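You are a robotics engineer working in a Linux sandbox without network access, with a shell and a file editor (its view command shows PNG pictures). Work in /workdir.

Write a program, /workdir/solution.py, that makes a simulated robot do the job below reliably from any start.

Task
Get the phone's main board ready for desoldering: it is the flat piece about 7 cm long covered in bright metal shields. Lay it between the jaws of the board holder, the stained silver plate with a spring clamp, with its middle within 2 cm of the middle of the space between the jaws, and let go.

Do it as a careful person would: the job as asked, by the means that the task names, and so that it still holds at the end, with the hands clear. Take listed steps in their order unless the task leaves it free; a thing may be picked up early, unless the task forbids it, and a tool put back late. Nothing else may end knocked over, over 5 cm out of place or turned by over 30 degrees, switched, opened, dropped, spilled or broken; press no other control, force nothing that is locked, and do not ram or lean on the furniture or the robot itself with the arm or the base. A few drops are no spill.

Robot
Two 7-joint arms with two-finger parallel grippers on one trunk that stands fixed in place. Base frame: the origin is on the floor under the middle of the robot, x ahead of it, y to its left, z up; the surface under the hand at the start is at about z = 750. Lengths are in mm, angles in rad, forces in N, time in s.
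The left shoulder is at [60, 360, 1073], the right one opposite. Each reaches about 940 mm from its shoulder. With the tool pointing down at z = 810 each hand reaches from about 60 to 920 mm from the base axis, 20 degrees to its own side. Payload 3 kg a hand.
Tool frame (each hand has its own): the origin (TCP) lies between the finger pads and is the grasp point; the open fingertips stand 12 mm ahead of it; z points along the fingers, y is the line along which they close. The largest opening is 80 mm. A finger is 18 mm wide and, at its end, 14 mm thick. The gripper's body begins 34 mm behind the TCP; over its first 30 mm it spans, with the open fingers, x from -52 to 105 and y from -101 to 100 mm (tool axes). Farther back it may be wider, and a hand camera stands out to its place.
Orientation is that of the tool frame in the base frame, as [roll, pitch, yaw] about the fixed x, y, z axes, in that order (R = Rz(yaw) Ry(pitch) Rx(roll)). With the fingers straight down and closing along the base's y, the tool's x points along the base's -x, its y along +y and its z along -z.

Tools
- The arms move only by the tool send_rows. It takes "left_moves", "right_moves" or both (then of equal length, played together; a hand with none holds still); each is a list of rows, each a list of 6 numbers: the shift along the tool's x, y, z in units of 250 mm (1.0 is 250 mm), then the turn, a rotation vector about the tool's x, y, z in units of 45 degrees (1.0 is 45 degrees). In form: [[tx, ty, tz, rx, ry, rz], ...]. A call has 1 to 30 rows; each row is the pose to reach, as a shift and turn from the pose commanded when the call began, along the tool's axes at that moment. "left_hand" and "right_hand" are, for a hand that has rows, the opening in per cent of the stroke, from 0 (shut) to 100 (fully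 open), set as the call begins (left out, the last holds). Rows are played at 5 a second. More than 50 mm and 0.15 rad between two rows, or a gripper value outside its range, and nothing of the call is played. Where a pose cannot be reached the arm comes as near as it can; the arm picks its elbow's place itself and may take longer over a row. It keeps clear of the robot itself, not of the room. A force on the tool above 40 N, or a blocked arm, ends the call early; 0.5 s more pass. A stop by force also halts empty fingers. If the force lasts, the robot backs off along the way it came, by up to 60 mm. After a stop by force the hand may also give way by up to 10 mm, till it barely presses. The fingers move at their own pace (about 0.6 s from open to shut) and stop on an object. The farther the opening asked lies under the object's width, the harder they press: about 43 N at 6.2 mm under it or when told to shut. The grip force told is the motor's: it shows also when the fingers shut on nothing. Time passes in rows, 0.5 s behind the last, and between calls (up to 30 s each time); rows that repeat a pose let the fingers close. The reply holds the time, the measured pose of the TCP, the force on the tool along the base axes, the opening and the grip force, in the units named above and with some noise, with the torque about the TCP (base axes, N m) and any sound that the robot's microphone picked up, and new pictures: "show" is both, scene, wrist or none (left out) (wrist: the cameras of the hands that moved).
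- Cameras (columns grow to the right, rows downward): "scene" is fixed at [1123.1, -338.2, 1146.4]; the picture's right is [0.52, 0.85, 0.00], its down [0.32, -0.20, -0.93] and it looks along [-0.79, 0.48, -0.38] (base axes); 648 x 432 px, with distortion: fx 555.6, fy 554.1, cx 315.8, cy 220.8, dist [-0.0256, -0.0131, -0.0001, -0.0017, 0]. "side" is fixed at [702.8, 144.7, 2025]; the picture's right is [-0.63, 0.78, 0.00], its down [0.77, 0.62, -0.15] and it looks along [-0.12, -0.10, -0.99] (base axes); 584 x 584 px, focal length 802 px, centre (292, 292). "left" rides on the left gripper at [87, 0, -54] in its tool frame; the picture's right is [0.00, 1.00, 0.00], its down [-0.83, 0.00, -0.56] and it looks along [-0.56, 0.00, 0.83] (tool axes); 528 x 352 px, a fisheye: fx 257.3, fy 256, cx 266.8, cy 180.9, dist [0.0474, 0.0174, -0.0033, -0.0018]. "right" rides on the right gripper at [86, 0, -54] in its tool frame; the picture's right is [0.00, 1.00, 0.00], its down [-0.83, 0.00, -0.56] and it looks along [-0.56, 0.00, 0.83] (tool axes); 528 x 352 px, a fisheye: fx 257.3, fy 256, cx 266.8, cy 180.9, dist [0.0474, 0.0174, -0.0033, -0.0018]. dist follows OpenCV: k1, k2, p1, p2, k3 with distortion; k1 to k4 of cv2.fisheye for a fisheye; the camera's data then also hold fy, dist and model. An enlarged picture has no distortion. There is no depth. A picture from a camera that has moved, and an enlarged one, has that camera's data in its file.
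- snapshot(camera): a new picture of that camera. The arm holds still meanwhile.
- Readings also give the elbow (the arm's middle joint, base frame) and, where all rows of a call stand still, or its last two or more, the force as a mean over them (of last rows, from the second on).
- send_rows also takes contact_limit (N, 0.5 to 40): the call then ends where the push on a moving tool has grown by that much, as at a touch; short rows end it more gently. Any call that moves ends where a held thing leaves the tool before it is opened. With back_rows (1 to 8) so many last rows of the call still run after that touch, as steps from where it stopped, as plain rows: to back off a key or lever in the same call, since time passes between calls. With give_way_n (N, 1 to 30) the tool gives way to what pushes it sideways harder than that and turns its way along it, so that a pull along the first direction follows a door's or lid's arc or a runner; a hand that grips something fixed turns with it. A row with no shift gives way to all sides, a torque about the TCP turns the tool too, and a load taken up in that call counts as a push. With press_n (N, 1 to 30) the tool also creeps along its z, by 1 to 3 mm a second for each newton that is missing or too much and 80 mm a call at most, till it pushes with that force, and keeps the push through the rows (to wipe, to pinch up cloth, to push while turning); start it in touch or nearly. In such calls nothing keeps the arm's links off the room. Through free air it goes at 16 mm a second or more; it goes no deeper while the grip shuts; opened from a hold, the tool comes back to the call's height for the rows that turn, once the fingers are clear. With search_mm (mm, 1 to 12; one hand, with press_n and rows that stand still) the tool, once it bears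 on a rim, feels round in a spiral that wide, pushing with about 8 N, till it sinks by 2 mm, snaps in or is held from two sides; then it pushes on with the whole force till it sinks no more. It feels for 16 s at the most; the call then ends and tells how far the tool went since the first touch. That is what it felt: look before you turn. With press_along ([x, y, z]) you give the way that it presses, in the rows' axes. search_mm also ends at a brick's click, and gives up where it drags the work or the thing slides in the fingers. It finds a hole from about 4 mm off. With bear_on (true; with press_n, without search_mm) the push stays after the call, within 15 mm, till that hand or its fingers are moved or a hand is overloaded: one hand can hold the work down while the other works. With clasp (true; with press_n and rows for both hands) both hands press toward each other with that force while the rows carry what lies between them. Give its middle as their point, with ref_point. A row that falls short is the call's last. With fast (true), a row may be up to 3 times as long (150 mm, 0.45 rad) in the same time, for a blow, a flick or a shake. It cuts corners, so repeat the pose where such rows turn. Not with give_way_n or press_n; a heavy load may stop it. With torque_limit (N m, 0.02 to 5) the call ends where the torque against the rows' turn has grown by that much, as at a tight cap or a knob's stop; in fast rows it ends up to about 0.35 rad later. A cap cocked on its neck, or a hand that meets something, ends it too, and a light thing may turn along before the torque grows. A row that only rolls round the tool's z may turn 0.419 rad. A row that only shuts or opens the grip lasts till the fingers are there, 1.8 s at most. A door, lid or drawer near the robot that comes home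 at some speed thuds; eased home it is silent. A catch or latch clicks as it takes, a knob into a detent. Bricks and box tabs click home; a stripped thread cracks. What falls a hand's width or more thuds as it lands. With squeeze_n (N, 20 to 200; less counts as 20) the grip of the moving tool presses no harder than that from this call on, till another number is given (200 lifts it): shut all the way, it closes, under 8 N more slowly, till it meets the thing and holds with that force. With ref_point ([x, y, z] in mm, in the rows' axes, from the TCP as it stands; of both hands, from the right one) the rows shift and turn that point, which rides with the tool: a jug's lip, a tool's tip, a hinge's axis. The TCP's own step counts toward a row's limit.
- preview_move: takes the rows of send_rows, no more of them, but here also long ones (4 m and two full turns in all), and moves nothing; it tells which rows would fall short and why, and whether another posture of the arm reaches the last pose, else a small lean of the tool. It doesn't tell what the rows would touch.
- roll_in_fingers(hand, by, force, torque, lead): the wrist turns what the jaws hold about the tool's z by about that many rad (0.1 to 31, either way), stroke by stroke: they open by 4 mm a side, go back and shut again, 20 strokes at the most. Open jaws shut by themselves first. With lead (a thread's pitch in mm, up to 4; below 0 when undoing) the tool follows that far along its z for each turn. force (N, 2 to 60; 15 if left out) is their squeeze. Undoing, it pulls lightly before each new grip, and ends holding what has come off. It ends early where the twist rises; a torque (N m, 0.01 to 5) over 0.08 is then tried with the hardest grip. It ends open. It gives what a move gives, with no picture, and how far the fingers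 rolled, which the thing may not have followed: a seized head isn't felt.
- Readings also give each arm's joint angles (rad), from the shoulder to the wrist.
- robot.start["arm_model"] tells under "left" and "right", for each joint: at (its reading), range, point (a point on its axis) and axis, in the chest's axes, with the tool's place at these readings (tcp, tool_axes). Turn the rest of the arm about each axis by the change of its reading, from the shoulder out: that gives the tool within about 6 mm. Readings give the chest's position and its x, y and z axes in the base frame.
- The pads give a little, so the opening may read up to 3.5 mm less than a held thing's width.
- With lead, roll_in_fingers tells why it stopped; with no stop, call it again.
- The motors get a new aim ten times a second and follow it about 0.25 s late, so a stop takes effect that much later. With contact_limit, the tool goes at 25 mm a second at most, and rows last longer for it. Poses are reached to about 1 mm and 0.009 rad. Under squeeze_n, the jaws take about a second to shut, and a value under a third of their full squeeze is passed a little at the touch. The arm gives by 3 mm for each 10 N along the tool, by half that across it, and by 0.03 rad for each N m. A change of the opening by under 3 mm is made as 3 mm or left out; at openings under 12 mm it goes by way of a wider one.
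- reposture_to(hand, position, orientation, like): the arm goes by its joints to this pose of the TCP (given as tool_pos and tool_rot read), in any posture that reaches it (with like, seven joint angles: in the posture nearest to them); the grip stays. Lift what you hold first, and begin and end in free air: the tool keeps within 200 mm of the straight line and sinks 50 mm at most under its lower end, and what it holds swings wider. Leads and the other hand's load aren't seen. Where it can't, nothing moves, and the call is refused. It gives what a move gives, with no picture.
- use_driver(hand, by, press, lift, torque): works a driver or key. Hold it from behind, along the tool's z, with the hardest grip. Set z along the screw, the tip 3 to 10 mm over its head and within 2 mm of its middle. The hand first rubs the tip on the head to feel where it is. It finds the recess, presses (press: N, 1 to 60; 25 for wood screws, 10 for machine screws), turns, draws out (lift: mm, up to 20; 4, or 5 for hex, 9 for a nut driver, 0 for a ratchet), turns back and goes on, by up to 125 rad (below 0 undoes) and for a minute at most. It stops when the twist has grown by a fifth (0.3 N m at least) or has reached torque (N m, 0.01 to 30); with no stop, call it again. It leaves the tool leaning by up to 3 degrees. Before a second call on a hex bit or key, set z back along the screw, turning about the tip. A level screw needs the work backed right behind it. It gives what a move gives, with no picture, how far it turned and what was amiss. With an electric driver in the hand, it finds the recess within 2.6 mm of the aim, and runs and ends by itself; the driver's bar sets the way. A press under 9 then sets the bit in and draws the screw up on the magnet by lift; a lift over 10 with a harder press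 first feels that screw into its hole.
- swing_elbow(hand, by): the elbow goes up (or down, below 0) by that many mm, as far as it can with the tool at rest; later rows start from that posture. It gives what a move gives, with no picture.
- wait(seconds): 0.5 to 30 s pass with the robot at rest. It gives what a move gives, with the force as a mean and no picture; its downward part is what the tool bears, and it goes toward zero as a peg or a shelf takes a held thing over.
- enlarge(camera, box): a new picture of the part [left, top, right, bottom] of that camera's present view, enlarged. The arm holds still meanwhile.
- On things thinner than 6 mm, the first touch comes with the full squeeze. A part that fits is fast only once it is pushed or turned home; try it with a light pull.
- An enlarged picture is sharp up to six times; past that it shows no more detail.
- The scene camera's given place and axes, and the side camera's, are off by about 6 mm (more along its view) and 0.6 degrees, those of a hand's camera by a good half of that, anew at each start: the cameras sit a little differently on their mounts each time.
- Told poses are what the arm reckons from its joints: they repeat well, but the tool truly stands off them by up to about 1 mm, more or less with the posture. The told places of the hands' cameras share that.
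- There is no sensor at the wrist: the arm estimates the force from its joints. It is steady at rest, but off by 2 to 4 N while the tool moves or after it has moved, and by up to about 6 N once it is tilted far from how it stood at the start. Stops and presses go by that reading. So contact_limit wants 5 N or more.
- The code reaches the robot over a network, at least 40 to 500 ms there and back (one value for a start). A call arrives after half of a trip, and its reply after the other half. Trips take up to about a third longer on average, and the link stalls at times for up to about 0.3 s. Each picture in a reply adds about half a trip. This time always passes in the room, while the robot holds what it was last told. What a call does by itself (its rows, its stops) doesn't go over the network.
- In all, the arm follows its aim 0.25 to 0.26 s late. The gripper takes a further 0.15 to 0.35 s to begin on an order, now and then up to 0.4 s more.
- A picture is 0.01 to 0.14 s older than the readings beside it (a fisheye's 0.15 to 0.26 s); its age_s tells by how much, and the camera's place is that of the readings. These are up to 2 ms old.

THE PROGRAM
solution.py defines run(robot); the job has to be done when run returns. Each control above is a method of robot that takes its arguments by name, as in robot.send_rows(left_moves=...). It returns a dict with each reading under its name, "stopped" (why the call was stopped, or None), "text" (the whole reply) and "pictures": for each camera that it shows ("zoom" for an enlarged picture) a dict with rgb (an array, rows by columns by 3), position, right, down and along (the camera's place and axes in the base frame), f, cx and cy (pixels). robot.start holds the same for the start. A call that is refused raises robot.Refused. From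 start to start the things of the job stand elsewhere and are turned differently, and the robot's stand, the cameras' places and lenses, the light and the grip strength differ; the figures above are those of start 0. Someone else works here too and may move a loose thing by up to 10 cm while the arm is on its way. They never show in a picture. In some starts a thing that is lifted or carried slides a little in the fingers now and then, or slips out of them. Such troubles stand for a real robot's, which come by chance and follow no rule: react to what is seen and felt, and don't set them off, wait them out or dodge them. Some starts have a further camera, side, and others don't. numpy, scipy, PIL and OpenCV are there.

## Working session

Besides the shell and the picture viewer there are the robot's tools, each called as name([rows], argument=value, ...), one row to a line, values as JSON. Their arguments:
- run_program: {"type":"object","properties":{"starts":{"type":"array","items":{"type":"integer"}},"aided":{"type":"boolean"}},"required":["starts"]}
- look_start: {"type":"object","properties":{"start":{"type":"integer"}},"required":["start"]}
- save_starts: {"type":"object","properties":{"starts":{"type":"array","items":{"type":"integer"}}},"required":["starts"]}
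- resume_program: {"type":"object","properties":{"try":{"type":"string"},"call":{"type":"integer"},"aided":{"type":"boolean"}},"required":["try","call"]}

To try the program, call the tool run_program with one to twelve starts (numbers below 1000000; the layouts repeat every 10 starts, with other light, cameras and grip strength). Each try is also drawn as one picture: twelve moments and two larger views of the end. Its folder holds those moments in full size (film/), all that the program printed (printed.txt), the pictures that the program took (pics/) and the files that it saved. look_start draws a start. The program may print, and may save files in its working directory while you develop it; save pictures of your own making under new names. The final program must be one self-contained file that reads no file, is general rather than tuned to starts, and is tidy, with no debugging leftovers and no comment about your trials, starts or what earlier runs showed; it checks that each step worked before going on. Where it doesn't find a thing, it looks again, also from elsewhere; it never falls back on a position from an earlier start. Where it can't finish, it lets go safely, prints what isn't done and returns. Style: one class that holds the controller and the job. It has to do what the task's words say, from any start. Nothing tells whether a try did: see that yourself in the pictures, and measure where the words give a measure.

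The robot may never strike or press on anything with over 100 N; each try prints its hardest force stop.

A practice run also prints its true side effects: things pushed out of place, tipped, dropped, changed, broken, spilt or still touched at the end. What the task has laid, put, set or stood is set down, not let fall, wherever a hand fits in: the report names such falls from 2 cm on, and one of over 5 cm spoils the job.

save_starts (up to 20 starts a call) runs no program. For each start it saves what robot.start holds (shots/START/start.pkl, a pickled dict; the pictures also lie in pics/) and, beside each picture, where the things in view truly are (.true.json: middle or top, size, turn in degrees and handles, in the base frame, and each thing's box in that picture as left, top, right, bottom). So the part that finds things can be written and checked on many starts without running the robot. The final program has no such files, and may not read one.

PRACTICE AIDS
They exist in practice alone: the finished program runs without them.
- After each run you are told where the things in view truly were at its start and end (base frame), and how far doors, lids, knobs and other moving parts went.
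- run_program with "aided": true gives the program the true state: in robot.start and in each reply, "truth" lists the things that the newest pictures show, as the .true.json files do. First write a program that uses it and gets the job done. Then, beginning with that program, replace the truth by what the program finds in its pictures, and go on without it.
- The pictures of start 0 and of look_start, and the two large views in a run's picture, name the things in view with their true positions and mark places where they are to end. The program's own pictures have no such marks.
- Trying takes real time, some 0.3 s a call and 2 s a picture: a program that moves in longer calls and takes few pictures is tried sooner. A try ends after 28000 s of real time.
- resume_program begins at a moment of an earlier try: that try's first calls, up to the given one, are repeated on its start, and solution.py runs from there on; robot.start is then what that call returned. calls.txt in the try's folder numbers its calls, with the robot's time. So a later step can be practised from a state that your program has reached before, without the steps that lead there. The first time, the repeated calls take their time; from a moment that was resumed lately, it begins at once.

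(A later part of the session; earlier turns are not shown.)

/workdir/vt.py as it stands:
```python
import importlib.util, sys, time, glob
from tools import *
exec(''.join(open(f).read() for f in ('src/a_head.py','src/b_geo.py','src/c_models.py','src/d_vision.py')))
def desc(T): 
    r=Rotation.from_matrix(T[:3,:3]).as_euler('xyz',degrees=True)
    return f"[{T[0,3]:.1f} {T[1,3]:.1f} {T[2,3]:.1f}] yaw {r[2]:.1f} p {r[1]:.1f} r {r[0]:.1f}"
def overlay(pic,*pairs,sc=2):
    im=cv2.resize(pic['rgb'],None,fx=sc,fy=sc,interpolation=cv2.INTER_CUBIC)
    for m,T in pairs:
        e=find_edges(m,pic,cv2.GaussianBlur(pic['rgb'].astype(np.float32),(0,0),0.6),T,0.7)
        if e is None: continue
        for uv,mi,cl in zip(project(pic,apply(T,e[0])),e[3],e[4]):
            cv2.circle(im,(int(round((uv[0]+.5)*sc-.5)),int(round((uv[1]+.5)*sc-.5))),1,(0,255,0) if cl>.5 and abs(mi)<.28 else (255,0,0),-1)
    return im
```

run_program(starts=[100,101,102,103,104,105,106,107,108,109])

```text
start 100: the program ran to its end; ended at 209 s after 106 calls; force stops 1, the hardest at 40 N; side effects: none; picture: runs/041_start100/film.png
truly, at the start (base frame, mm): phone main board middle [612.0, -195.0, 754.0], turned -90.0 degrees; holder jaws top [543.0, 265.0, 772.0], turned -64.0 degrees; ring light thumbscrew middle [538.0, 407.0, 971.0], turned to -0.0 degrees (shut 0.0, open 360.0); focus knob middle [661.0, 374.0, 965.0], turned to -0.2 degrees (shut -300.0, open 300.0); zoom knob middle [522.0, 427.0, 997.0], turned to 0.0 degrees (shut 0.0, open 270.0); microscope head middle [562.0, 450.0, 1048.0], slid to -0.0 (shut -20.0, open 20.0); holder jaw middle [569.0, 278.0, 771.0], slid to -3.0 (shut -3.0, open 8.0); board holder middle [560.0, 273.0, 769.0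], turned -64.0 degrees; copper wick end middle [550.0, 306.0, 765.0], turned to 0.0 degrees (shut -60.0, open 60.0); copper wick root middle [528.0, 331.0, 763.0], turned to 2.2 degrees (shut -60.0, open 60.0); solder paste jar middle [566.0, 370.0, 775.0], turned 10.0 degrees; glue tube cap middle [666.0, 276.0, 776.0], turned 174.0 degrees; solder wick spool middle [511.0, 355.0, 764.0], turned -90.0 degrees; black screwdriver middle [644.0, 284.0, 768.0], turned -174.0 degrees; soldering iron middle [471.0, 305.0, 764.0], turned 180.0 degrees; glue tube middle [672.0, 335.0, 772.0], turned 174.0 degrees
truly, at the end (base frame, mm): phone main board middle [545.0, 262.0, 773.0], turned -64.0 degrees; holder jaws top [544.0, 266.0, 772.0], turned -64.0 degrees; grey screwdriver middle [528.0, 43.0, 761.0], turned 125.0 degrees; flux syringe cap middle [529.0, 10.0, 762.0], turned 118.0 degrees; toothbrush middle [525.0, 117.0, 758.0], turned 129.0 degrees; used wick piece middle [551.0, 86.0, 753.0], turned -90.0 degrees; flux syringe middle [562.0, 28.0, 762.0], turned 118.0 degrees; earpiece speaker middle [554.0, -2.0, 754.0], turned -89.0 degrees; stencil case middle [512.0, -50.0, 754.0], turned -90.0 degrees; plastic pry pick middle [545.0, -50.0, 753.0], turned -90.0 degrees; steel spatula middle [608.0, 107.0, 755.0], turned 128.0 degrees; crumpled tissue middle [600.0, 140.0, 760.0]; charging board middle [627.0, 64.0, 754.0], turned -90.0 degrees; flex cable middle [633.0, 39.0, 755.0], turned -90.0 degrees; phone battery middle [617.0, -30.0, 760.0], turned -91.0 degrees; alcohol bottle cap middle [697.0, 62.0, 868.0], turned -138.0 degrees
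truly, parts that move: ring light thumbscrew turns from 0 (shut) to 360 (open) degrees: -0 at the start, -0 to -0 on the way, -0 at the end; focus knob turns from -300 (shut) to 300 (open) degrees: -0.2 at the start, -0.2 to -0.2 on the way, -0.2 at the end; zoom knob turns from 0 (shut) to 270 (open) degrees: 0 at the start, 0 to 0 on the way, 0 at the end; microscope head slides from -20 (shut) to 20 (open) mm: -0 at the start, -0 to -0 on the way, -0 at the end; holder jaw slides from -3 (shut) to 8 (open) mm: -3 at the start, -3 to 1.5 on the way, -0.1 at the end; copper wick end turns from -60 (shut) to 60 (open) degrees: 0 at the start, 0 to 0 on the way, 0 at the end; copper wick root turns from -60 (shut) to 60 (open) degrees: 2.2 at the start, 2.2 to 2.3 on the way, 2.3 at the end; copper wick middle turns from -60 (shut) to 60 (open) degrees: 0.2 at the start, 0.2 to 0.2 on the way, 0.2 at the end
attempt: stopped in row 2 (right hand): the force on the tool passed its limit at 40 N (the readings are from after the stop); the commanded pose is now the measured one
The board is clamped between the jaws of the holder.

start 101: the program ran to its end; ended at 108 s after 61 calls; force stops 0; side effects: none; picture: runs/041_start101/film.png
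truly, at the start (base frame, mm): phone main board middle [588.0, -278.0, 754.0], turned -90.0 degrees; holder jaws top [543.0, 165.0, 772.0], turned -64.0 degrees; focus knob middle [661.0, 274.0, 965.0], turned to -0.2 degrees (shut -300.0, open 300.0); ring light thumbscrew middle [538.0, 307.0, 971.0], turned to -0.0 degrees (shut 0.0, open 360.0); microscope head middle [562.0, 350.0, 1048.0], slid to -0.0 (shut -20.0, open 20.0); zoom knob middle [522.0, 327.0, 997.0], turned to 0.0 degrees (shut 0.0, open 270.0); ring light switch middle [630.0, 388.0, 1023.0], turned to 44.0 degrees (shut 0.0, open 44.0); glue tube cap middle [666.0, 176.0, 776.0], turned 174.0 degrees; holder jaw middle [569.0, 178.0, 771.0], slid to -3.0 (shut -3.0, open 8.0); glue tube middle [672.0, 235.0, 772.0], turned 174.0 degrees; black screwdriver middle [644.0, 184.0, 768.0], turned -174.0 degrees; solder paste jar middle [566.0, 270.0, 775.0], turned 10.0 degrees; board holder middle [560.0, 173.0, 769.0], turned -64.0 degrees; remover needle cap middle [706.0, 225.0, 772.0], turned 57.0 degrees; paste jar lid middle [635.0, 269.0, 764.0], turned -90.0 degrees; button flex middle [705.0, 251.0, 764.0], turned -90.0 degrees
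truly, at the end (base frame, mm): phone main board middle [545.0, 162.0, 773.0], turned -65.0 degrees; holder jaws top [544.0, 165.0, 772.0], turned -65.0 degrees; toothbrush middle [525.0, 17.0, 758.0], turned 129.0 degrees; soldering iron middle [471.0, 205.0, 764.0], turned 180.0 degrees; used wick piece middle [551.0, -14.0, 753.0], turned -90.0 degrees; grey screwdriver middle [528.0, -57.0, 761.0], turned 125.0 degrees; board holder middle [561.0, 173.0, 769.0], turned -65.0 degrees; crumpled tissue middle [600.0, 40.0, 760.0]; holder jaw middle [572.0, 179.0, 771.0], slid to -0.0 (shut -3.0, open 8.0); zoom knob middle [522.0, 327.0, 997.0], turned to 0.0 degrees (shut 0.0, open 270.0); steel spatula middle [608.0, 7.0, 755.0], turned 128.0 degrees; flux syringe cap middle [529.0, -90.0, 762.0], turned 118.0 degrees; copper wick end middle [550.0, 206.0, 765.0], turned to 0.0 degrees (shut -60.0, open 60.0); flux syringe middle [562.0, -72.0, 762.0], turned 118.0 degrees; copper wick middle middle [540.0, 219.0, 764.0], turned to 0.2 degrees (shut -60.0, open 60.0); copper wick root middle [528.0, 231.0, 763.0], turned to 2.2 degrees (shut -60.0, open 60.0)
truly, parts that move: focus knob turns from -300 (shut) to 300 (open) degrees: -0.2 at the start, -0.2 to -0.2 on the way, -0.2 at the end; ring light thumbscrew turns from 0 (shut) to 360 (open) degrees: -0 at the start, -0 to -0 on the way, -0 at the end; microscope head slides from -20 (shut) to 20 (open) mm: -0 at the start, -0 to -0 on the way, -0 at the end; zoom knob turns from 0 (shut) to 270 (open) degrees: 0 at the start, 0 to 0 on the way, 0 at the end; ring light switch turns from 0 (shut) to 44 (open) degrees: 44 at the start, 44 to 44 on the way, 44 at the end; holder jaw slides from -3 (shut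) to 8 (open) mm: -3 at the start, -3 to 2.6 on the way, -0 at the end; tweezers arm turns from 0 (shut) to 3 (open) degrees: -0 at the start, -0 to -0 on the way, -0 at the end; copper wick middle turns from -60 (shut) to 60 (open) degrees: 0.2 at the start, 0.2 to 0.2 on the way, 0.2 at the end
attempt: the board has moved
The board is clamped between the jaws of the holder.

start 102: the program ran to its end; ended at 172 s after 89 calls; force stops 0; side effects: none; picture: runs/041_start102/film.png
truly, at the start (base frame, mm): phone main board middle [607.0, -195.0, 754.0], turned -90.0 degrees; holder jaws top [543.0, 265.0, 772.0], turned -64.0 degrees; ring light thumbscrew middle [538.0, 407.0, 971.0], turned to -0.0 degrees (shut 0.0, open 360.0); zoom knob middle [522.0, 427.0, 997.0], turned to 0.0 degrees (shut 0.0, open 270.0); stencil case middle [512.0, -50.0, 754.0], turned -90.0 degrees; plastic pry pick middle [545.0, -50.0, 753.0], turned -90.0 degrees; soldering iron middle [471.0, 305.0, 764.0], turned 180.0 degrees; microscope head middle [562.0, 450.0, 1048.0], slid to -0.0 (shut -20.0, open 20.0); flux syringe cap middle [529.0, 10.0, 762.0], turned 118.0 degrees; phone battery middle [617.0, -30.0, 760.0], turned -91.0 degrees; earpiece speaker middle [554.0, -2.0, 754.0], turned -89.0 degrees; solder wick spool middle [511.0, 355.0, 764.0], turned -90.0 degrees; board holder middle [560.0, 273.0, 769.0], turned -64.0 degrees; focus knob middle [661.0, 374.0, 965.0], turned to -0.2 degrees (shut -300.0, open 300.0); holder jaw middle [569.0, 278.0, 771.0], slid to -3.0 (shut -3.0, open 8.0); opened phone middle [629.0, -32.0, 757.0], turned -91.0 degrees
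truly, at the end (base frame, mm): phone main board middle [545.0, 262.0, 773.0], turned -65.0 degrees; holder jaws top [543.0, 265.0, 772.0], turned -64.0 degrees; grey screwdriver middle [528.0, 43.0, 761.0], turned 125.0 degrees; flux syringe cap middle [529.0, 10.0, 762.0], turned 118.0 degrees; toothbrush middle [525.0, 117.0, 758.0], turned 129.0 degrees; used wick piece middle [551.0, 86.0, 753.0], turned -90.0 degrees; flux syringe middle [562.0, 28.0, 762.0], turned 118.0 degrees; earpiece speaker middle [554.0, -2.0, 754.0], turned -89.0 degrees; stencil case middle [512.0, -50.0, 754.0], turned -90.0 degrees; plastic pry pick middle [545.0, -50.0, 753.0], turned -90.0 degrees; steel spatula middle [608.0, 107.0, 755.0], turned 128.0 degrees; crumpled tissue middle [600.0, 140.0, 760.0]; charging board middle [627.0, 64.0, 754.0], turned -90.0 degrees; flex cable middle [633.0, 39.0, 755.0], turned -90.0 degrees; alcohol bottle cap middle [697.0, 62.0, 868.0], turned -138.0 degrees; phone battery middle [617.0, -30.0, 760.0], turned -91.0 degrees
truly, parts that move: ring light thumbscrew turns from 0 (shut) to 360 (open) degrees: -0 at the start, -0 to -0 on the way, -0 at the end; zoom knob turns from 0 (shut) to 270 (open) degrees: 0 at the start, 0 to 0 on the way, 0 at the end; microscope head slides from -20 (shut) to 20 (open) mm: -0 at the start, -0 to -0 on the way, -0 at the end; focus knob turns from -300 (shut) to 300 (open) degrees: -0.2 at the start, -0.2 to -0.2 on the way, -0.2 at the end; holder jaw slides from -3 (shut) to 8 (open) mm: -3 at the start, -3 to 1.1 on the way, -0 at the end; plate temperature dial turns from 0 (shut) to 270 (open) degrees: 0 at the start, 0 to 0 on the way, 0 at the end; copper wick root turns from -60 (shut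) to 60 (open) degrees: 2.2 at the start, 2.2 to 2.2 on the way, 2.2 at the end; copper wick middle turns from -60 (shut) to 60 (open) degrees: 0.2 at the start, 0.2 to 0.2 on the way, 0.2 at the end
attempt: the board has moved
The board is clamped between the jaws of the holder.

start 103: the program ran to its end; ended at 147 s after 70 calls; force stops 0; side effects: none; picture: runs/041_start103/film.png
truly, at the start (base frame, mm): phone main board middle [584.0, -218.0, 754.0], turned -90.0 degrees; holder jaws top [543.0, 215.0, 772.0], turned -64.0 degrees; focus knob middle [661.0, 324.0, 965.0], turned to -0.2 degrees (shut -300.0, open 300.0); ring light thumbscrew middle [538.0, 357.0, 971.0], turned to -0.0 degrees (shut 0.0, open 360.0); zoom knob middle [522.0, 377.0, 997.0], turned to 0.0 degrees (shut 0.0, open 270.0); microscope head middle [562.0, 400.0, 1048.0], slid to -0.0 (shut -20.0, open 20.0); glue tube cap middle [666.0, 226.0, 776.0], turned 174.0 degrees; alcohol bottle cap middle [697.0, 12.0, 868.0], turned -138.0 degrees; black screwdriver middle [644.0, 234.0, 768.0], turned -174.0 degrees; holder jaw middle [569.0, 228.0, 771.0], slid to -3.0 (shut -3.0, open 8.0); board holder middle [560.0, 223.0, 769.0], turned -64.0 degrees; glue tube middle [672.0, 285.0, 772.0], turned 174.0 degrees; copper wick end middle [550.0, 256.0, 765.0], turned to 0.0 degrees (shut -60.0, open 60.0); remover needle cap middle [706.0, 275.0, 772.0], turned 57.0 degrees; clear dust cap middle [731.0, 169.0, 771.0], turned -85.0 degrees; copper wick middle middle [540.0, 269.0, 764.0], turned to 0.2 degrees (shut -60.0, open 60.0)
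truly, at the end (base frame, mm): phone main board middle [547.0, 212.0, 773.0], turned -65.0 degrees; holder jaws top [545.0, 216.0, 772.0], turned -65.0 degrees; toothbrush middle [525.0, 67.0, 758.0], turned 129.0 degrees; grey screwdriver middle [528.0, -7.0, 761.0], turned 125.0 degrees; used wick piece middle [551.0, 36.0, 753.0], turned -90.0 degrees; flux syringe cap middle [529.0, -40.0, 762.0], turned 118.0 degrees; flux syringe middle [562.0, -22.0, 762.0], turned 118.0 degrees; crumpled tissue middle [600.0, 90.0, 760.0]; steel spatula middle [608.0, 57.0, 755.0], turned 128.0 degrees; earpiece speaker middle [554.0, -52.0, 754.0], turned -89.0 degrees; zoom knob middle [522.0, 377.0, 997.0], turned to 0.0 degrees (shut 0.0, open 270.0); stencil case middle [512.0, -100.0, 754.0], turned -90.0 degrees; soldering iron middle [471.0, 255.0, 764.0], turned 180.0 degrees; charging board middle [627.0, 14.0, 754.0], turned -90.0 degrees; board holder middle [562.0, 224.0, 769.0], turned -65.0 degrees; plastic pry pick middle [545.0, -100.0, 753.0], turned -90.0 degrees
truly, parts that move: focus knob turns from -300 (shut) to 300 (open) degrees: -0.2 at the start, -0.2 to -0.2 on the way, -0.2 at the end; ring light thumbscrew turns from 0 (shut) to 360 (open) degrees: -0 at the start, -0 to -0 on the way, -0 at the end; zoom knob turns from 0 (shut) to 270 (open) degrees: 0 at the start, 0 to 0 on the way, 0 at the end; microscope head slides from -20 (shut) to 20 (open) mm: -0 at the start, -0 to -0 on the way, -0 at the end; holder jaw slides from -3 (shut) to 8 (open) mm: -3 at the start, -3 to 2.7 on the way, -0 at the end; copper wick end turns from -60 (shut) to 60 (open) degrees: 0 at the start, 0 to 0 on the way, 0 at the end; copper wick middle turns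 from -60 (shut) to 60 (open) degrees: 0.2 at the start, 0.2 to 0.2 on the way, 0.2 at the end; tweezers arm turns from 0 (shut) to 3 (open) degrees: -0 at the start, -0 to -0 on the way, -0 at the end
attempt: the board has moved
The board is clamped between the jaws of the holder.

start 104: the program ran to its end; ended at 160 s after 87 calls; force stops 0; side effects: none; picture: runs/041_start104/film.png
truly, at the start (base frame, mm): phone main board middle [581.0, -258.0, 754.0], turned -90.0 degrees; holder jaws top [543.0, 215.0, 772.0], turned -64.0 degrees; ring light thumbscrew middle [538.0, 357.0, 971.0], turned to -0.0 degrees (shut 0.0, open 360.0); zoom knob middle [522.0, 377.0, 997.0], turned to 0.0 degrees (shut 0.0, open 270.0); microscope head middle [562.0, 400.0, 1048.0], slid to -0.0 (shut -20.0, open 20.0); focus knob middle [661.0, 324.0, 965.0], turned to -0.2 degrees (shut -300.0, open 300.0); holder jaw middle [569.0, 228.0, 771.0], slid to -3.0 (shut -3.0, open 8.0); board holder middle [560.0, 223.0, 769.0], turned -64.0 degrees; soldering iron middle [471.0, 255.0, 764.0], turned 180.0 degrees; solder wick spool middle [511.0, 305.0, 764.0], turned -90.0 degrees; stencil case middle [512.0, -100.0, 754.0], turned -90.0 degrees; solder paste jar middle [566.0, 320.0, 775.0], turned 10.0 degrees; plastic pry pick middle [545.0, -100.0, 753.0], turned -90.0 degrees; toothbrush middle [525.0, 67.0, 758.0], turned 129.0 degrees; black screwdriver middle [644.0, 234.0, 768.0], turned -174.0 degrees; crumpled tissue middle [600.0, 90.0, 760.0]
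truly, at the end (base frame, mm): phone main board middle [546.0, 211.0, 773.0], turned -65.0 degrees; holder jaws top [544.0, 215.0, 772.0], turned -64.0 degrees; toothbrush middle [525.0, 67.0, 758.0], turned 129.0 degrees; grey screwdriver middle [528.0, -7.0, 761.0], turned 125.0 degrees; used wick piece middle [551.0, 36.0, 753.0], turned -90.0 degrees; flux syringe cap middle [529.0, -40.0, 762.0], turned 118.0 degrees; flux syringe middle [562.0, -22.0, 762.0], turned 118.0 degrees; crumpled tissue middle [600.0, 90.0, 760.0]; steel spatula middle [608.0, 57.0, 755.0], turned 128.0 degrees; earpiece speaker middle [554.0, -52.0, 754.0], turned -89.0 degrees; stencil case middle [512.0, -100.0, 754.0], turned -90.0 degrees; zoom knob middle [522.0, 377.0, 997.0], turned to 0.0 degrees (shut 0.0, open 270.0); soldering iron middle [471.0, 255.0, 764.0], turned 180.0 degrees; charging board middle [627.0, 14.0, 754.0], turned -90.0 degrees; board holder middle [561.0, 223.0, 769.0], turned -64.0 degrees; plastic pry pick middle [545.0, -100.0, 753.0], turned -90.0 degrees
truly, parts that move: ring light thumbscrew turns from 0 (shut) to 360 (open) degrees: -0 at the start, -0 to -0 on the way, -0 at the end; zoom knob turns from 0 (shut) to 270 (open) degrees: 0 at the start, 0 to 0 on the way, 0 at the end; microscope head slides from -20 (shut) to 20 (open) mm: -0 at the start, -0 to -0 on the way, -0 at the end; focus knob turns from -300 (shut) to 300 (open) degrees: -0.2 at the start, -0.2 to -0.2 on the way, -0.2 at the end; holder jaw slides from -3 (shut) to 8 (open) mm: -3 at the start, -3 to 1 on the way, -0.1 at the end; tweezers arm turns from 0 (shut) to 3 (open) degrees: -0 at the start, -0 to -0 on the way, -0 at the end; copper wick end turns from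 -60 (shut) to 60 (open) degrees: 0 at the start, 0 to 0 on the way, 0 at the end; copper wick middle turns from -60 (shut) to 60 (open) degrees: 0.2 at the start, 0.2 to 0.2 on the way, 0.2 at the end
attempt: stopped in row 9 (right hand): the held thing left the tool; the commanded pose is now the measured one
attempt: stopped in row 2 (right hand): the held thing left the tool; the commanded pose is now the measured one
The board is clamped between the jaws of the holder.

start 105: the program ran to its end; ended at 130 s after 74 calls; force stops 0; side effects: none; picture: runs/041_start105/film.png
truly, at the start (base frame, mm): phone main board middle [543.0, -255.0, 754.0], turned -90.0 degrees; holder jaws top [493.0, 215.0, 772.0], turned -64.0 degrees; focus knob middle [611.0, 324.0, 965.0], turned to -0.2 degrees (shut -300.0, open 300.0); ring light thumbscrew middle [488.0, 357.0, 971.0], turned to -0.0 degrees (shut 0.0, open 360.0); zoom knob middle [472.0, 377.0, 997.0], turned to 0.0 degrees (shut 0.0, open 270.0); microscope head middle [512.0, 400.0, 1048.0], slid to -0.0 (shut -20.0, open 20.0); ring light switch middle [580.0, 438.0, 1023.0], turned to 44.0 degrees (shut 0.0, open 44.0); holder jaw middle [519.0, 228.0, 771.0], slid to -3.0 (shut -3.0, open 8.0); glue tube cap middle [616.0, 226.0, 776.0], turned 174.0 degrees; board holder middle [510.0, 223.0, 769.0], turned -64.0 degrees; black screwdriver middle [594.0, 234.0, 768.0], turned -174.0 degrees; copper wick end middle [500.0, 256.0, 765.0], turned to 0.0 degrees (shut -60.0, open 60.0); copper wick middle middle [490.0, 269.0, 764.0], turned to 0.2 degrees (shut -60.0, open 60.0); glue tube middle [622.0, 285.0, 772.0], turned 174.0 degrees; solder paste jar middle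 [516.0, 320.0, 775.0], turned 10.0 degrees; paste jar lid middle [585.0, 319.0, 764.0], turned -90.0 degrees
truly, at the end (base frame, mm): phone main board middle [495.0, 212.0, 773.0], turned -65.0 degrees; holder jaws top [493.0, 215.0, 772.0], turned -64.0 degrees; toothbrush middle [475.0, 67.0, 758.0], turned 129.0 degrees; used wick piece middle [501.0, 36.0, 753.0], turned -90.0 degrees; grey screwdriver middle [478.0, -7.0, 761.0], turned 125.0 degrees; flux syringe middle [512.0, -22.0, 762.0], turned 118.0 degrees; flux syringe cap middle [479.0, -40.0, 762.0], turned 118.0 degrees; crumpled tissue middle [550.0, 90.0, 760.0]; zoom knob middle [472.0, 377.0, 997.0], turned to 0.0 degrees (shut 0.0, open 270.0); steel spatula middle [558.0, 57.0, 755.0], turned 128.0 degrees; ring light thumbscrew middle [488.0, 357.0, 971.0], turned to -0.0 degrees (shut 0.0, open 360.0); alcohol bottle cap middle [647.0, 12.0, 868.0], turned -138.0 degrees; earpiece speaker middle [504.0, -52.0, 754.0], turned -89.0 degrees; charging board middle [577.0, 14.0, 754.0], turned -90.0 degrees; green film scrap middle [587.0, 44.0, 753.0], turned -90.0 degrees; flex cable middle [583.0, -11.0, 755.0], turned -90.0 degrees
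truly, parts that move: focus knob turns from -300 (shut) to 300 (open) degrees: -0.2 at the start, -0.2 to -0.2 on the way, -0.2 at the end; ring light thumbscrew turns from 0 (shut) to 360 (open) degrees: -0 at the start, -0 to -0 on the way, -0 at the end; zoom knob turns from 0 (shut) to 270 (open) degrees: 0 at the start, 0 to 0 on the way, 0 at the end; microscope head slides from -20 (shut) to 20 (open) mm: -0 at the start, -0 to -0 on the way, -0 at the end; ring light switch turns from 0 (shut) to 44 (open) degrees: 44 at the start, 44 to 44 on the way, 44 at the end; holder jaw slides from -3 (shut) to 8 (open) mm: -3 at the start, -3 to 0.9 on the way, -0 at the end; copper wick end turns from -60 (shut) to 60 (open) degrees: 0 at the start, 0 to 0 on the way, 0 at the end; copper wick middle turns from -60 (shut) to 60 (open) degrees: 0.2 at the start, 0.2 to 0.2 on the way, 0.2 at the end
attempt: stopped in row 6 (right hand): the held thing left the tool; the commanded pose is now the measured one
The board is clamped between the jaws of the holder.

start 106: the program ran to its end; ended at 108 s after 59 calls; force stops 0; side effects: none; picture: runs/041_start106/film.png
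truly, at the start (base frame, mm): phone main board middle [609.0, -259.0, 754.0], turned -90.0 degrees; holder jaws top [543.0, 165.0, 772.0], turned -64.0 degrees; focus knob middle [661.0, 274.0, 965.0], turned to -0.2 degrees (shut -300.0, open 300.0); ring light thumbscrew middle [538.0, 307.0, 971.0], turned to -0.0 degrees (shut 0.0, open 360.0); zoom knob middle [522.0, 327.0, 997.0], turned to 0.0 degrees (shut 0.0, open 270.0); microscope head middle [562.0, 350.0, 1048.0], slid to -0.0 (shut -20.0, open 20.0); holder jaw middle [569.0, 178.0, 771.0], slid to -3.0 (shut -3.0, open 8.0); board holder middle [560.0, 173.0, 769.0], turned -64.0 degrees; copper wick end middle [550.0, 206.0, 765.0], turned to 0.0 degrees (shut -60.0, open 60.0); copper wick middle middle [540.0, 219.0, 764.0], turned to 0.2 degrees (shut -60.0, open 60.0); glue tube cap middle [666.0, 176.0, 776.0], turned 174.0 degrees; black screwdriver middle [644.0, 184.0, 768.0], turned -174.0 degrees; copper wick root middle [528.0, 231.0, 763.0], turned to 2.2 degrees (shut -60.0, open 60.0); solder paste jar middle [566.0, 270.0, 775.0], turned 10.0 degrees; glue tube middle [672.0, 235.0, 772.0], turned 174.0 degrees; solder wick spool middle [511.0, 255.0, 764.0], turned -90.0 degrees
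truly, at the end (base frame, mm): phone main board middle [546.0, 162.0, 773.0], turned -65.0 degrees; holder jaws top [544.0, 166.0, 772.0], turned -64.0 degrees; toothbrush middle [525.0, 17.0, 758.0], turned 129.0 degrees; soldering iron middle [471.0, 205.0, 764.0], turned 180.0 degrees; used wick piece middle [551.0, -14.0, 753.0], turned -90.0 degrees; grey screwdriver middle [528.0, -57.0, 761.0], turned 125.0 degrees; board holder middle [561.0, 174.0, 769.0], turned -64.0 degrees; crumpled tissue middle [600.0, 40.0, 760.0]; holder jaw middle [572.0, 179.0, 771.0], slid to -0.0 (shut -3.0, open 8.0); zoom knob middle [522.0, 327.0, 997.0], turned to 0.0 degrees (shut 0.0, open 270.0); steel spatula middle [608.0, 7.0, 755.0], turned 128.0 degrees; flux syringe cap middle [529.0, -90.0, 762.0], turned 118.0 degrees; flux syringe middle [562.0, -72.0, 762.0], turned 118.0 degrees; copper wick end middle [550.0, 206.0, 765.0], turned to 0.0 degrees (shut -60.0, open 60.0); copper wick middle middle [540.0, 219.0, 764.0], turned to 0.2 degrees (shut -60.0, open 60.0); soldering iron cord middle [491.0, 95.0, 687.0]
truly, parts that move: focus knob turns from -300 (shut) to 300 (open) degrees: -0.2 at the start, -0.2 to -0.2 on the way, -0.2 at the end; ring light thumbscrew turns from 0 (shut) to 360 (open) degrees: -0 at the start, -0 to -0 on the way, -0 at the end; zoom knob turns from 0 (shut) to 270 (open) degrees: 0 at the start, 0 to 0 on the way, 0 at the end; microscope head slides from -20 (shut) to 20 (open) mm: -0 at the start, -0 to -0 on the way, -0 at the end; holder jaw slides from -3 (shut) to 8 (open) mm: -3 at the start, -3 to 3.3 on the way, -0 at the end; copper wick end turns from -60 (shut) to 60 (open) degrees: 0 at the start, 0 to 0 on the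 way, 0 at the end; copper wick middle turns from -60 (shut) to 60 (open) degrees: 0.2 at the start, 0.2 to 0.2 on the way, 0.2 at the end; copper wick root turns from -60 (shut) to 60 (open) degrees: 2.2 at the start, 2.2 to 2.2 on the way, 2.2 at the end
The board is clamped between the jaws of the holder.

start 107: the program ran to its end; ended at 190 s after 109 calls; force stops 0; side effects: none; picture: runs/041_start107/film.png
truly, at the start (base frame, mm): phone main board middle [617.0, -266.0, 754.0], turned -90.0 degrees; holder jaws top [543.0, 215.0, 772.0], turned -64.0 degrees; ring light thumbscrew middle [538.0, 357.0, 971.0], turned to -0.0 degrees (shut 0.0, open 360.0); zoom knob middle [522.0, 377.0, 997.0], turned to 0.0 degrees (shut 0.0, open 270.0); microscope head middle [562.0, 400.0, 1048.0], slid to -0.0 (shut -20.0, open 20.0); focus knob middle [661.0, 324.0, 965.0], turned to -0.2 degrees (shut -300.0, open 300.0); holder jaw middle [569.0, 228.0, 771.0], slid to -3.0 (shut -3.0, open 8.0); copper wick end middle [550.0, 256.0, 765.0], turned to 0.0 degrees (shut -60.0, open 60.0); board holder middle [560.0, 223.0, 769.0], turned -64.0 degrees; solder paste jar middle [566.0, 320.0, 775.0], turned 10.0 degrees; solder wick spool middle [511.0, 305.0, 764.0], turned -90.0 degrees; soldering iron middle [471.0, 255.0, 764.0], turned 180.0 degrees; glue tube cap middle [666.0, 226.0, 776.0], turned 174.0 degrees; black screwdriver middle [644.0, 234.0, 768.0], turned -174.0 degrees; paste jar lid middle [635.0, 319.0, 764.0], turned -90.0 degrees; green chip middle [608.0, 344.0, 761.0], turned -94.0 degrees
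truly, at the end (base frame, mm): phone main board middle [547.0, 212.0, 773.0], turned -65.0 degrees; holder jaws top [545.0, 216.0, 772.0], turned -65.0 degrees; toothbrush middle [525.0, 67.0, 758.0], turned 129.0 degrees; grey screwdriver middle [528.0, -7.0, 761.0], turned 125.0 degrees; used wick piece middle [551.0, 36.0, 753.0], turned -90.0 degrees; flux syringe cap middle [529.0, -40.0, 762.0], turned 118.0 degrees; flux syringe middle [562.0, -22.0, 762.0], turned 118.0 degrees; crumpled tissue middle [600.0, 90.0, 760.0]; steel spatula middle [608.0, 57.0, 755.0], turned 128.0 degrees; earpiece speaker middle [554.0, -52.0, 754.0], turned -89.0 degrees; stencil case middle [512.0, -100.0, 754.0], turned -90.0 degrees; soldering iron middle [471.0, 255.0, 764.0], turned 180.0 degrees; charging board middle [627.0, 14.0, 754.0], turned -90.0 degrees; board holder middle [562.0, 224.0, 769.0], turned -65.0 degrees; plastic pry pick middle [545.0, -100.0, 753.0], turned -90.0 degrees; green film scrap middle [637.0, 44.0, 753.0], turned -90.0 degrees
truly, parts that move: ring light thumbscrew turns from 0 (shut) to 360 (open) degrees: -0 at the start, -0 to -0 on the way, -0 at the end; zoom knob turns from 0 (shut) to 270 (open) degrees: 0 at the start, 0 to 0 on the way, 0 at the end; microscope head slides from -20 (shut) to 20 (open) mm: -0 at the start, -0 to -0 on the way, -0 at the end; focus knob turns from -300 (shut) to 300 (open) degrees: -0.2 at the start, -0.2 to -0.2 on the way, -0.2 at the end; holder jaw slides from -3 (shut) to 8 (open) mm: -3 at the start, -3 to -0 on the way, -0 at the end; copper wick end turns from -60 (shut) to 60 (open) degrees: 0 at the start, 0 to 0 on the way, 0 at the end; tweezers arm turns from 0 (shut) to 3 (open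) degrees: -0 at the start, -0 to -0 on the way, -0 at the end; copper wick middle turns from -60 (shut) to 60 (open) degrees: 0.2 at the start, 0.2 to 0.2 on the way, 0.2 at the end
attempt: the board has moved
attempt: stopped in row 8 (right hand): the held thing left the tool; the commanded pose is now the measured one
attempt: stopped in row 7 (right hand): the held thing left the tool; the commanded pose is now the measured one
attempt: stopped in row 9 (right hand): the held thing left the tool; the commanded pose is now the measured one
attempt: the board's edge is not in the sprung jaw
The board is clamped between the jaws of the holder.

start 108: the program ran to its end; ended at 103 s after 55 calls; force stops 0; side effects: none; picture: runs/041_start108/film.png
truly, at the start (base frame, mm): phone main board middle [616.0, -245.0, 754.0], turned -90.0 degrees; holder jaws top [543.0, 215.0, 772.0], turned -64.0 degrees; ring light thumbscrew middle [538.0, 357.0, 971.0], turned to -0.0 degrees (shut 0.0, open 360.0); zoom knob middle [522.0, 377.0, 997.0], turned to 0.0 degrees (shut 0.0, open 270.0); focus knob middle [661.0, 324.0, 965.0], turned to -0.2 degrees (shut -300.0, open 300.0); holder jaw middle [569.0, 228.0, 771.0], slid to -3.0 (shut -3.0, open 8.0); board holder middle [560.0, 223.0, 769.0], turned -64.0 degrees; microscope head middle [562.0, 400.0, 1048.0], slid to -0.0 (shut -20.0, open 20.0); soldering iron middle [471.0, 255.0, 764.0], turned 180.0 degrees; copper wick end middle [550.0, 256.0, 765.0], turned to 0.0 degrees (shut -60.0, open 60.0); copper wick middle middle [540.0, 269.0, 764.0], turned to 0.2 degrees (shut -60.0, open 60.0); copper wick root middle [528.0, 281.0, 763.0], turned to 2.2 degrees (shut -60.0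, open 60.0); stencil case middle [512.0, -100.0, 754.0], turned -90.0 degrees; solder wick spool middle [511.0, 305.0, 764.0], turned -90.0 degrees; plastic pry pick middle [545.0, -100.0, 753.0], turned -90.0 degrees; solder paste jar middle [566.0, 320.0, 775.0], turned 10.0 degrees
truly, at the end (base frame, mm): phone main board middle [547.0, 211.0, 773.0], turned -65.0 degrees; holder jaws top [545.0, 215.0, 772.0], turned -65.0 degrees; toothbrush middle [525.0, 67.0, 758.0], turned 129.0 degrees; grey screwdriver middle [528.0, -7.0, 761.0], turned 125.0 degrees; used wick piece middle [551.0, 36.0, 753.0], turned -90.0 degrees; flux syringe cap middle [529.0, -40.0, 762.0], turned 118.0 degrees; flux syringe middle [562.0, -22.0, 762.0], turned 118.0 degrees; crumpled tissue middle [600.0, 90.0, 760.0]; steel spatula middle [608.0, 57.0, 755.0], turned 128.0 degrees; earpiece speaker middle [554.0, -52.0, 754.0], turned -89.0 degrees; stencil case middle [512.0, -100.0, 754.0], turned -90.0 degrees; zoom knob middle [522.0, 377.0, 997.0], turned to 0.0 degrees (shut 0.0, open 270.0); soldering iron middle [471.0, 255.0, 764.0], turned 180.0 degrees; charging board middle [627.0, 14.0, 754.0], turned -90.0 degrees; board holder middle [562.0, 223.0, 769.0], turned -65.0 degrees; plastic pry pick middle [545.0, -100.0, 753.0], turned -90.0 degrees
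truly, parts that move: ring light thumbscrew turns from 0 (shut) to 360 (open) degrees: -0 at the start, -0 to -0 on the way, -0 at the end; zoom knob turns from 0 (shut) to 270 (open) degrees: 0 at the start, 0 to 0 on the way, 0 at the end; focus knob turns from -300 (shut) to 300 (open) degrees: -0.2 at the start, -0.2 to -0.2 on the way, -0.2 at the end; holder jaw slides from -3 (shut) to 8 (open) mm: -3 at the start, -3 to 1.9 on the way, -0 at the end; microscope head slides from -20 (shut) to 20 (open) mm: -0 at the start, -0 to -0 on the way, -0 at the end; copper wick end turns from -60 (shut) to 60 (open) degrees: 0 at the start, 0 to 0 on the way, 0 at the end; copper wick middle turns from -60 (shut) to 60 (open) degrees: 0.2 at the start, 0.2 to 0.2 on the way, 0.2 at the end; copper wick root turns from -60 (shut) to 60 (open) degrees: 2.2 at the start, 2.2 to 2.2 on the way, 2.2 at the end
The board is clamped between the jaws of the holder.

start 109: the program ran to its end; ended at 175 s after 87 calls; force stops 0; side effects: none; picture: runs/041_start109/film.png
truly, at the start (base frame, mm): phone main board middle [587.0, -168.0, 754.0], turned -90.0 degrees; holder jaws top [543.0, 265.0, 772.0], turned -64.0 degrees; ring light thumbscrew middle [538.0, 407.0, 971.0], turned to -0.0 degrees (shut 0.0, open 360.0); focus knob middle [661.0, 374.0, 965.0], turned to -0.2 degrees (shut -300.0, open 300.0); microscope head middle [562.0, 450.0, 1048.0], slid to -0.0 (shut -20.0, open 20.0); holder jaw middle [569.0, 278.0, 771.0], slid to -3.0 (shut -3.0, open 8.0); copper wick end middle [550.0, 306.0, 765.0], turned to 0.0 degrees (shut -60.0, open 60.0); board holder middle [560.0, 273.0, 769.0], turned -64.0 degrees; copper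 wick middle middle [540.0, 320.0, 764.0], turned to 0.2 degrees (shut -60.0, open 60.0); copper wick root middle [528.0, 331.0, 763.0], turned to 2.2 degrees (shut -60.0, open 60.0); solder paste jar middle [566.0, 370.0, 775.0], turned 10.0 degrees; solder wick spool middle [511.0, 355.0, 764.0], turned -90.0 degrees; soldering iron middle [471.0, 305.0, 764.0], turned 180.0 degrees; black screwdriver middle [644.0, 285.0, 768.0], turned -174.0 degrees; glue tube cap middle [666.0, 276.0, 776.0], turned 174.0 degrees; paste jar lid middle [635.0, 369.0, 764.0], turned -90.0 degrees
truly, at the end (base frame, mm): phone main board middle [545.0, 262.0, 774.0], turned -64.0 degrees; holder jaws top [544.0, 266.0, 772.0], turned -64.0 degrees; grey screwdriver middle [528.0, 43.0, 761.0], turned 125.0 degrees; flux syringe cap middle [529.0, 10.0, 762.0], turned 118.0 degrees; toothbrush middle [525.0, 117.0, 758.0], turned 129.0 degrees; used wick piece middle [551.0, 86.0, 753.0], turned -90.0 degrees; flux syringe middle [562.0, 28.0, 762.0], turned 118.0 degrees; earpiece speaker middle [554.0, -2.0, 754.0], turned -89.0 degrees; stencil case middle [512.0, -50.0, 754.0], turned -90.0 degrees; plastic pry pick middle [545.0, -50.0, 753.0], turned -90.0 degrees; steel spatula middle [608.0, 107.0, 755.0], turned 128.0 degrees; crumpled tissue middle [600.0, 140.0, 760.0]; charging board middle [627.0, 64.0, 754.0], turned -90.0 degrees; flex cable middle [633.0, 39.0, 755.0], turned -90.0 degrees; alcohol bottle cap middle [697.0, 62.0, 868.0], turned -138.0 degrees; phone battery middle [617.0, -30.0, 760.0], turned -91.0 degrees
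truly, parts that move: ring light thumbscrew turns from 0 (shut) to 360 (open) degrees: -0 at the start, -0 to -0 on the way, -0 at the end; focus knob turns from -300 (shut) to 300 (open) degrees: -0.2 at the start, -0.2 to -0.2 on the way, -0.2 at the end; microscope head slides from -20 (shut) to 20 (open) mm: -0 at the start, -0 to -0 on the way, -0 at the end; holder jaw slides from -3 (shut) to 8 (open) mm: -3 at the start, -3 to 1.3 on the way, -0.1 at the end; copper wick end turns from -60 (shut) to 60 (open) degrees: 0 at the start, 0 to 0 on the way, 0 at the end; copper wick middle turns from -60 (shut) to 60 (open) degrees: 0.2 at the start, 0.2 to 0.2 on the way, 0.2 at the end; copper wick root turns from -60 (shut) to 60 (open) degrees: 2.2 at the start, 2.2 to 2.3 on the way, 2.3 at the end; plate temperature dial turns from 0 (shut) to 270 (open) degrees: 0 at the start, 0 to 0 on the way, 0 at the end
The board is clamped between the jaws of the holder.
```

View /workdir/runs/041_start107/film.png

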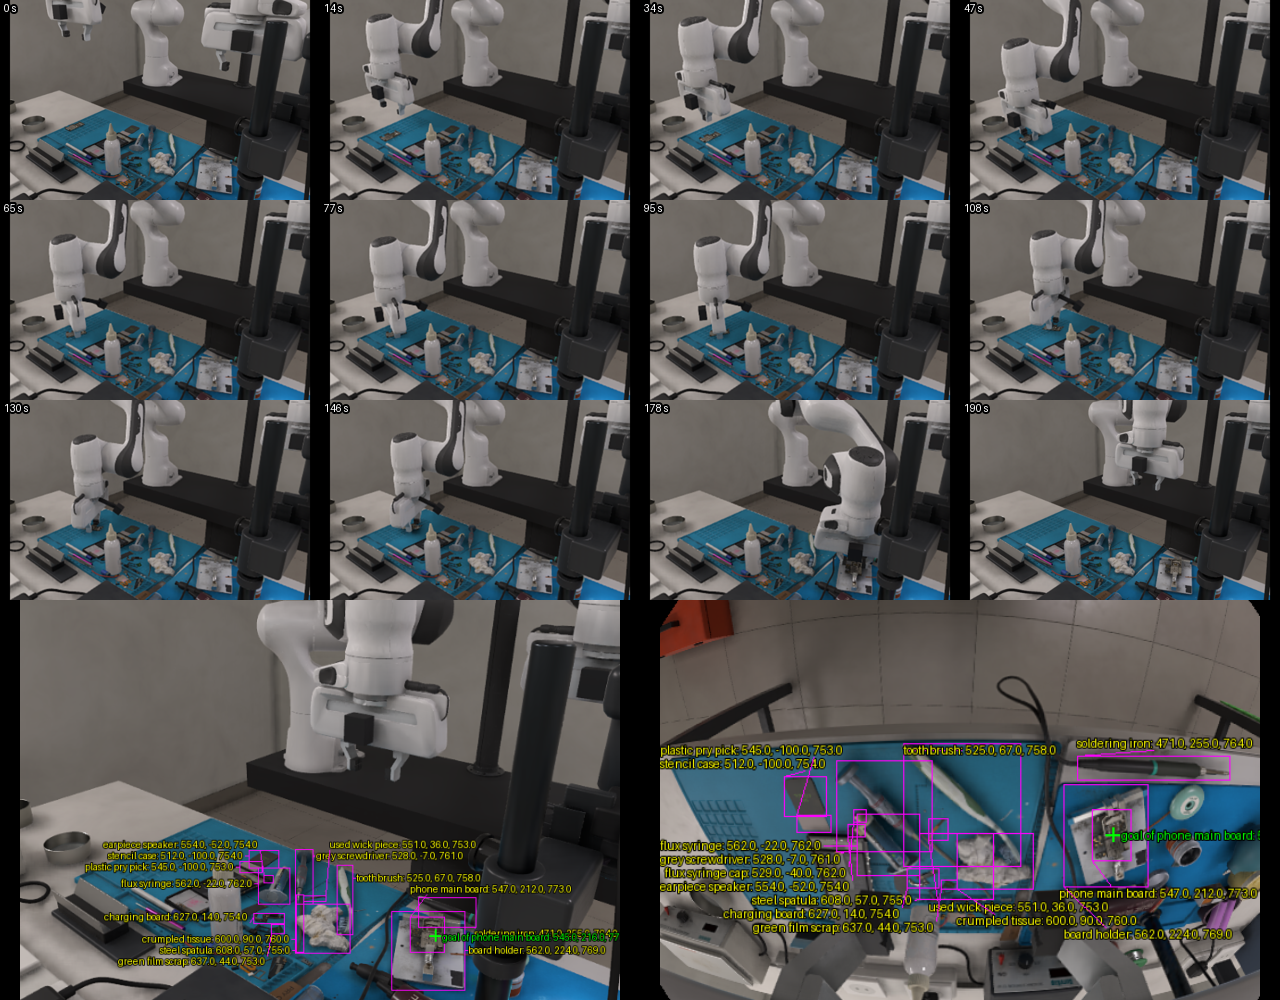

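```bash
cd /workdir && ls runs/041_start100 runs/041_start100/pics | tr '\n' ' '; cat runs/041_start100/calls.txt | tr '\n' ';' | cut -c1-2600; cat v1.py
```

```text
runs/041_start100: calls.txt film film.png pics printed.txt solution.py  runs/041_start100/pics: 000_left.json 000_left.png 000_right.json 000_right.png 000_scene.json 000_scene.png 000_side.json 000_side.png 003_left.json 003_left.png 004_zoom.json 004_zoom.png 008_right.json 008_right.png 009_zoom.json 009_zoom.png 012_zoom.json 012_zoom.png 020_zoom.json 020_zoom.png 021_zoom.json 021_zoom.png 035_zoom.json 035_zoom.png 040_zoom.json 040_zoom.png 042_zoom.json 042_zoom.png 055_zoom.json 055_zoom.png 057_zoom.json 057_zoom.png 065_zoom.json 065_zoom.png 073_zoom.json 073_zoom.png 081_zoom.json 081_zoom.png 082_zoom.json 082_zoom.png 095_zoom.json 095_zoom.png 108_zoom.json 108_zoom.png 112_zoom.json 112_zoom.png 114_zoom.json 114_zoom.png 122_zoom.json 122_zoom.png 126_zoom.json 126_zoom.png 130_zoom.json 130_zoom.png 131_zoom.json 131_zoom.png 1 1.7 s send_rows;2 3.9 s send_rows;3 4.1 s snapshot;4 4.9 s enlarge;5 7.9 s send_rows;6 10.5 s send_rows;7 10.8 s snapshot;8 12.0 s enlarge;9 15.4 s send_rows;10 15.7 s enlarge;11 17.9 s send_rows;12 19.5 s send_rows;13 23.4 s send_rows;14 24.8 s send_rows;15 26.1 s send_rows;16 28.1 s send_rows;17 28.4 s enlarge;18 29.1 s enlarge;19 31.1 s send_rows;20 33.5 s send_rows;21 36.2 s send_rows;22 37.6 s send_rows;23 38.9 s send_rows;24 41.3 s send_rows;25 42.7 s send_rows;26 45.2 s send_rows;27 46.6 s send_rows;28 46.9 s enlarge;29 48.4 s send_rows;30 51.0 s send_rows;31 53.3 s send_rows;32 53.6 s enlarge;33 55.8 s send_rows;34 56.1 s enlarge;35 58.3 s send_rows;36 60.8 s send_rows;37 63.9 s send_rows;38 65.2 s send_rows;39 66.6 s send_rows;40 69.2 s send_rows;41 70.6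 s send_rows;42 73.1 s send_rows;43 74.5 s send_rows;44 74.8 s enlarge;45 77.4 s send_rows;46 77.7 s enlarge;47 80.7 s send_rows;48 83.0 s send_rows;49 86.6 s send_rows;50 89.2 s send_rows;51 91.5 s send_rows;52 91.8 s enlarge;53 95.5 s send_rows;54 98.2 s send_rows;55 100.6 s send_rows;56 105.0 s send_rows;57 105.2 s enlarge;58 107.4 s send_rows;59 109.0 s send_rows;60 113.5 s send_rows;61 114.8 s send_rows;62 116.2 s send_rows;63 118.1 s send_rows;64 118.4 s enlarge;65 119.0 s enlarge;66 121.1 s send_rows;67 123.4 s send_rows;68 126.6 s send_rows;69 128.0 s send_rows;70 129.3 s send_rows;71 131.7 s send_rows;72 133.1 s send_rows;73 135.6 s send_rows;74 137.0 s send_rows;75 137.2 s enlarge;76 141.9 s send_rows;77 143.1 s send_rows;78 145.8 s send_rows;79 147.2 s send_rows;80 148.6 s send_rows;81 154.7 s send_rows;82 160.5 s send_rows;83 166.4 s send_rows;84 168.4 s send_rows;85 168.7 s enlarge;86 175.9 s send_rows;87 177.4 s send_rows;88 177.7 s enlarge;89 180.6 s send_rows;90 180.8 s enlarge;91 183.5 s send_rows;92 185.6 s send_rows;93 187.2 s send_rows;94 189.2 s send_rows;95 190.7 s send_rows;96 192.1 s send_rows;97 192.4 s enlarge;98 194.4 s send_rows;99 196.0 s send_rows;100 196.2 s enlarge;101 199.7 s send_rows;102 202.4 s send_rows;103 204.4 s send_rows;104 204.7 s enlarge;105 205.3 s enlarge;106 208.9 s send_rows;
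from vt import *
import sys
ims=[cv2.resize(load(f)['rgb'],None,fx=1,fy=1) for f in sys.argv[1:]]
save(grid(ims,2),'a.png')
```

```bash
cd /workdir && python - <<'EOF'
import glob,cv2,numpy as np
ims=[]
for s in range(100,110):
    f=sorted(glob.glob(f'runs/041_start{s}/pics/*_zoom.png'))[-1]
    im=cv2.resize(cv2.imread(f),(380,300)); cv2.putText(im,str(s),(5,22),0,0.8,(0,255,255),2); ims.append(im)
ims+= [np.zeros_like(ims[0])]*2
cv2.imwrite('view/ends041.png',np.vstack([np.hstack(ims[i:i+4]) for i in (0,4,8)]))
EOF
```

```text
(no output)
```

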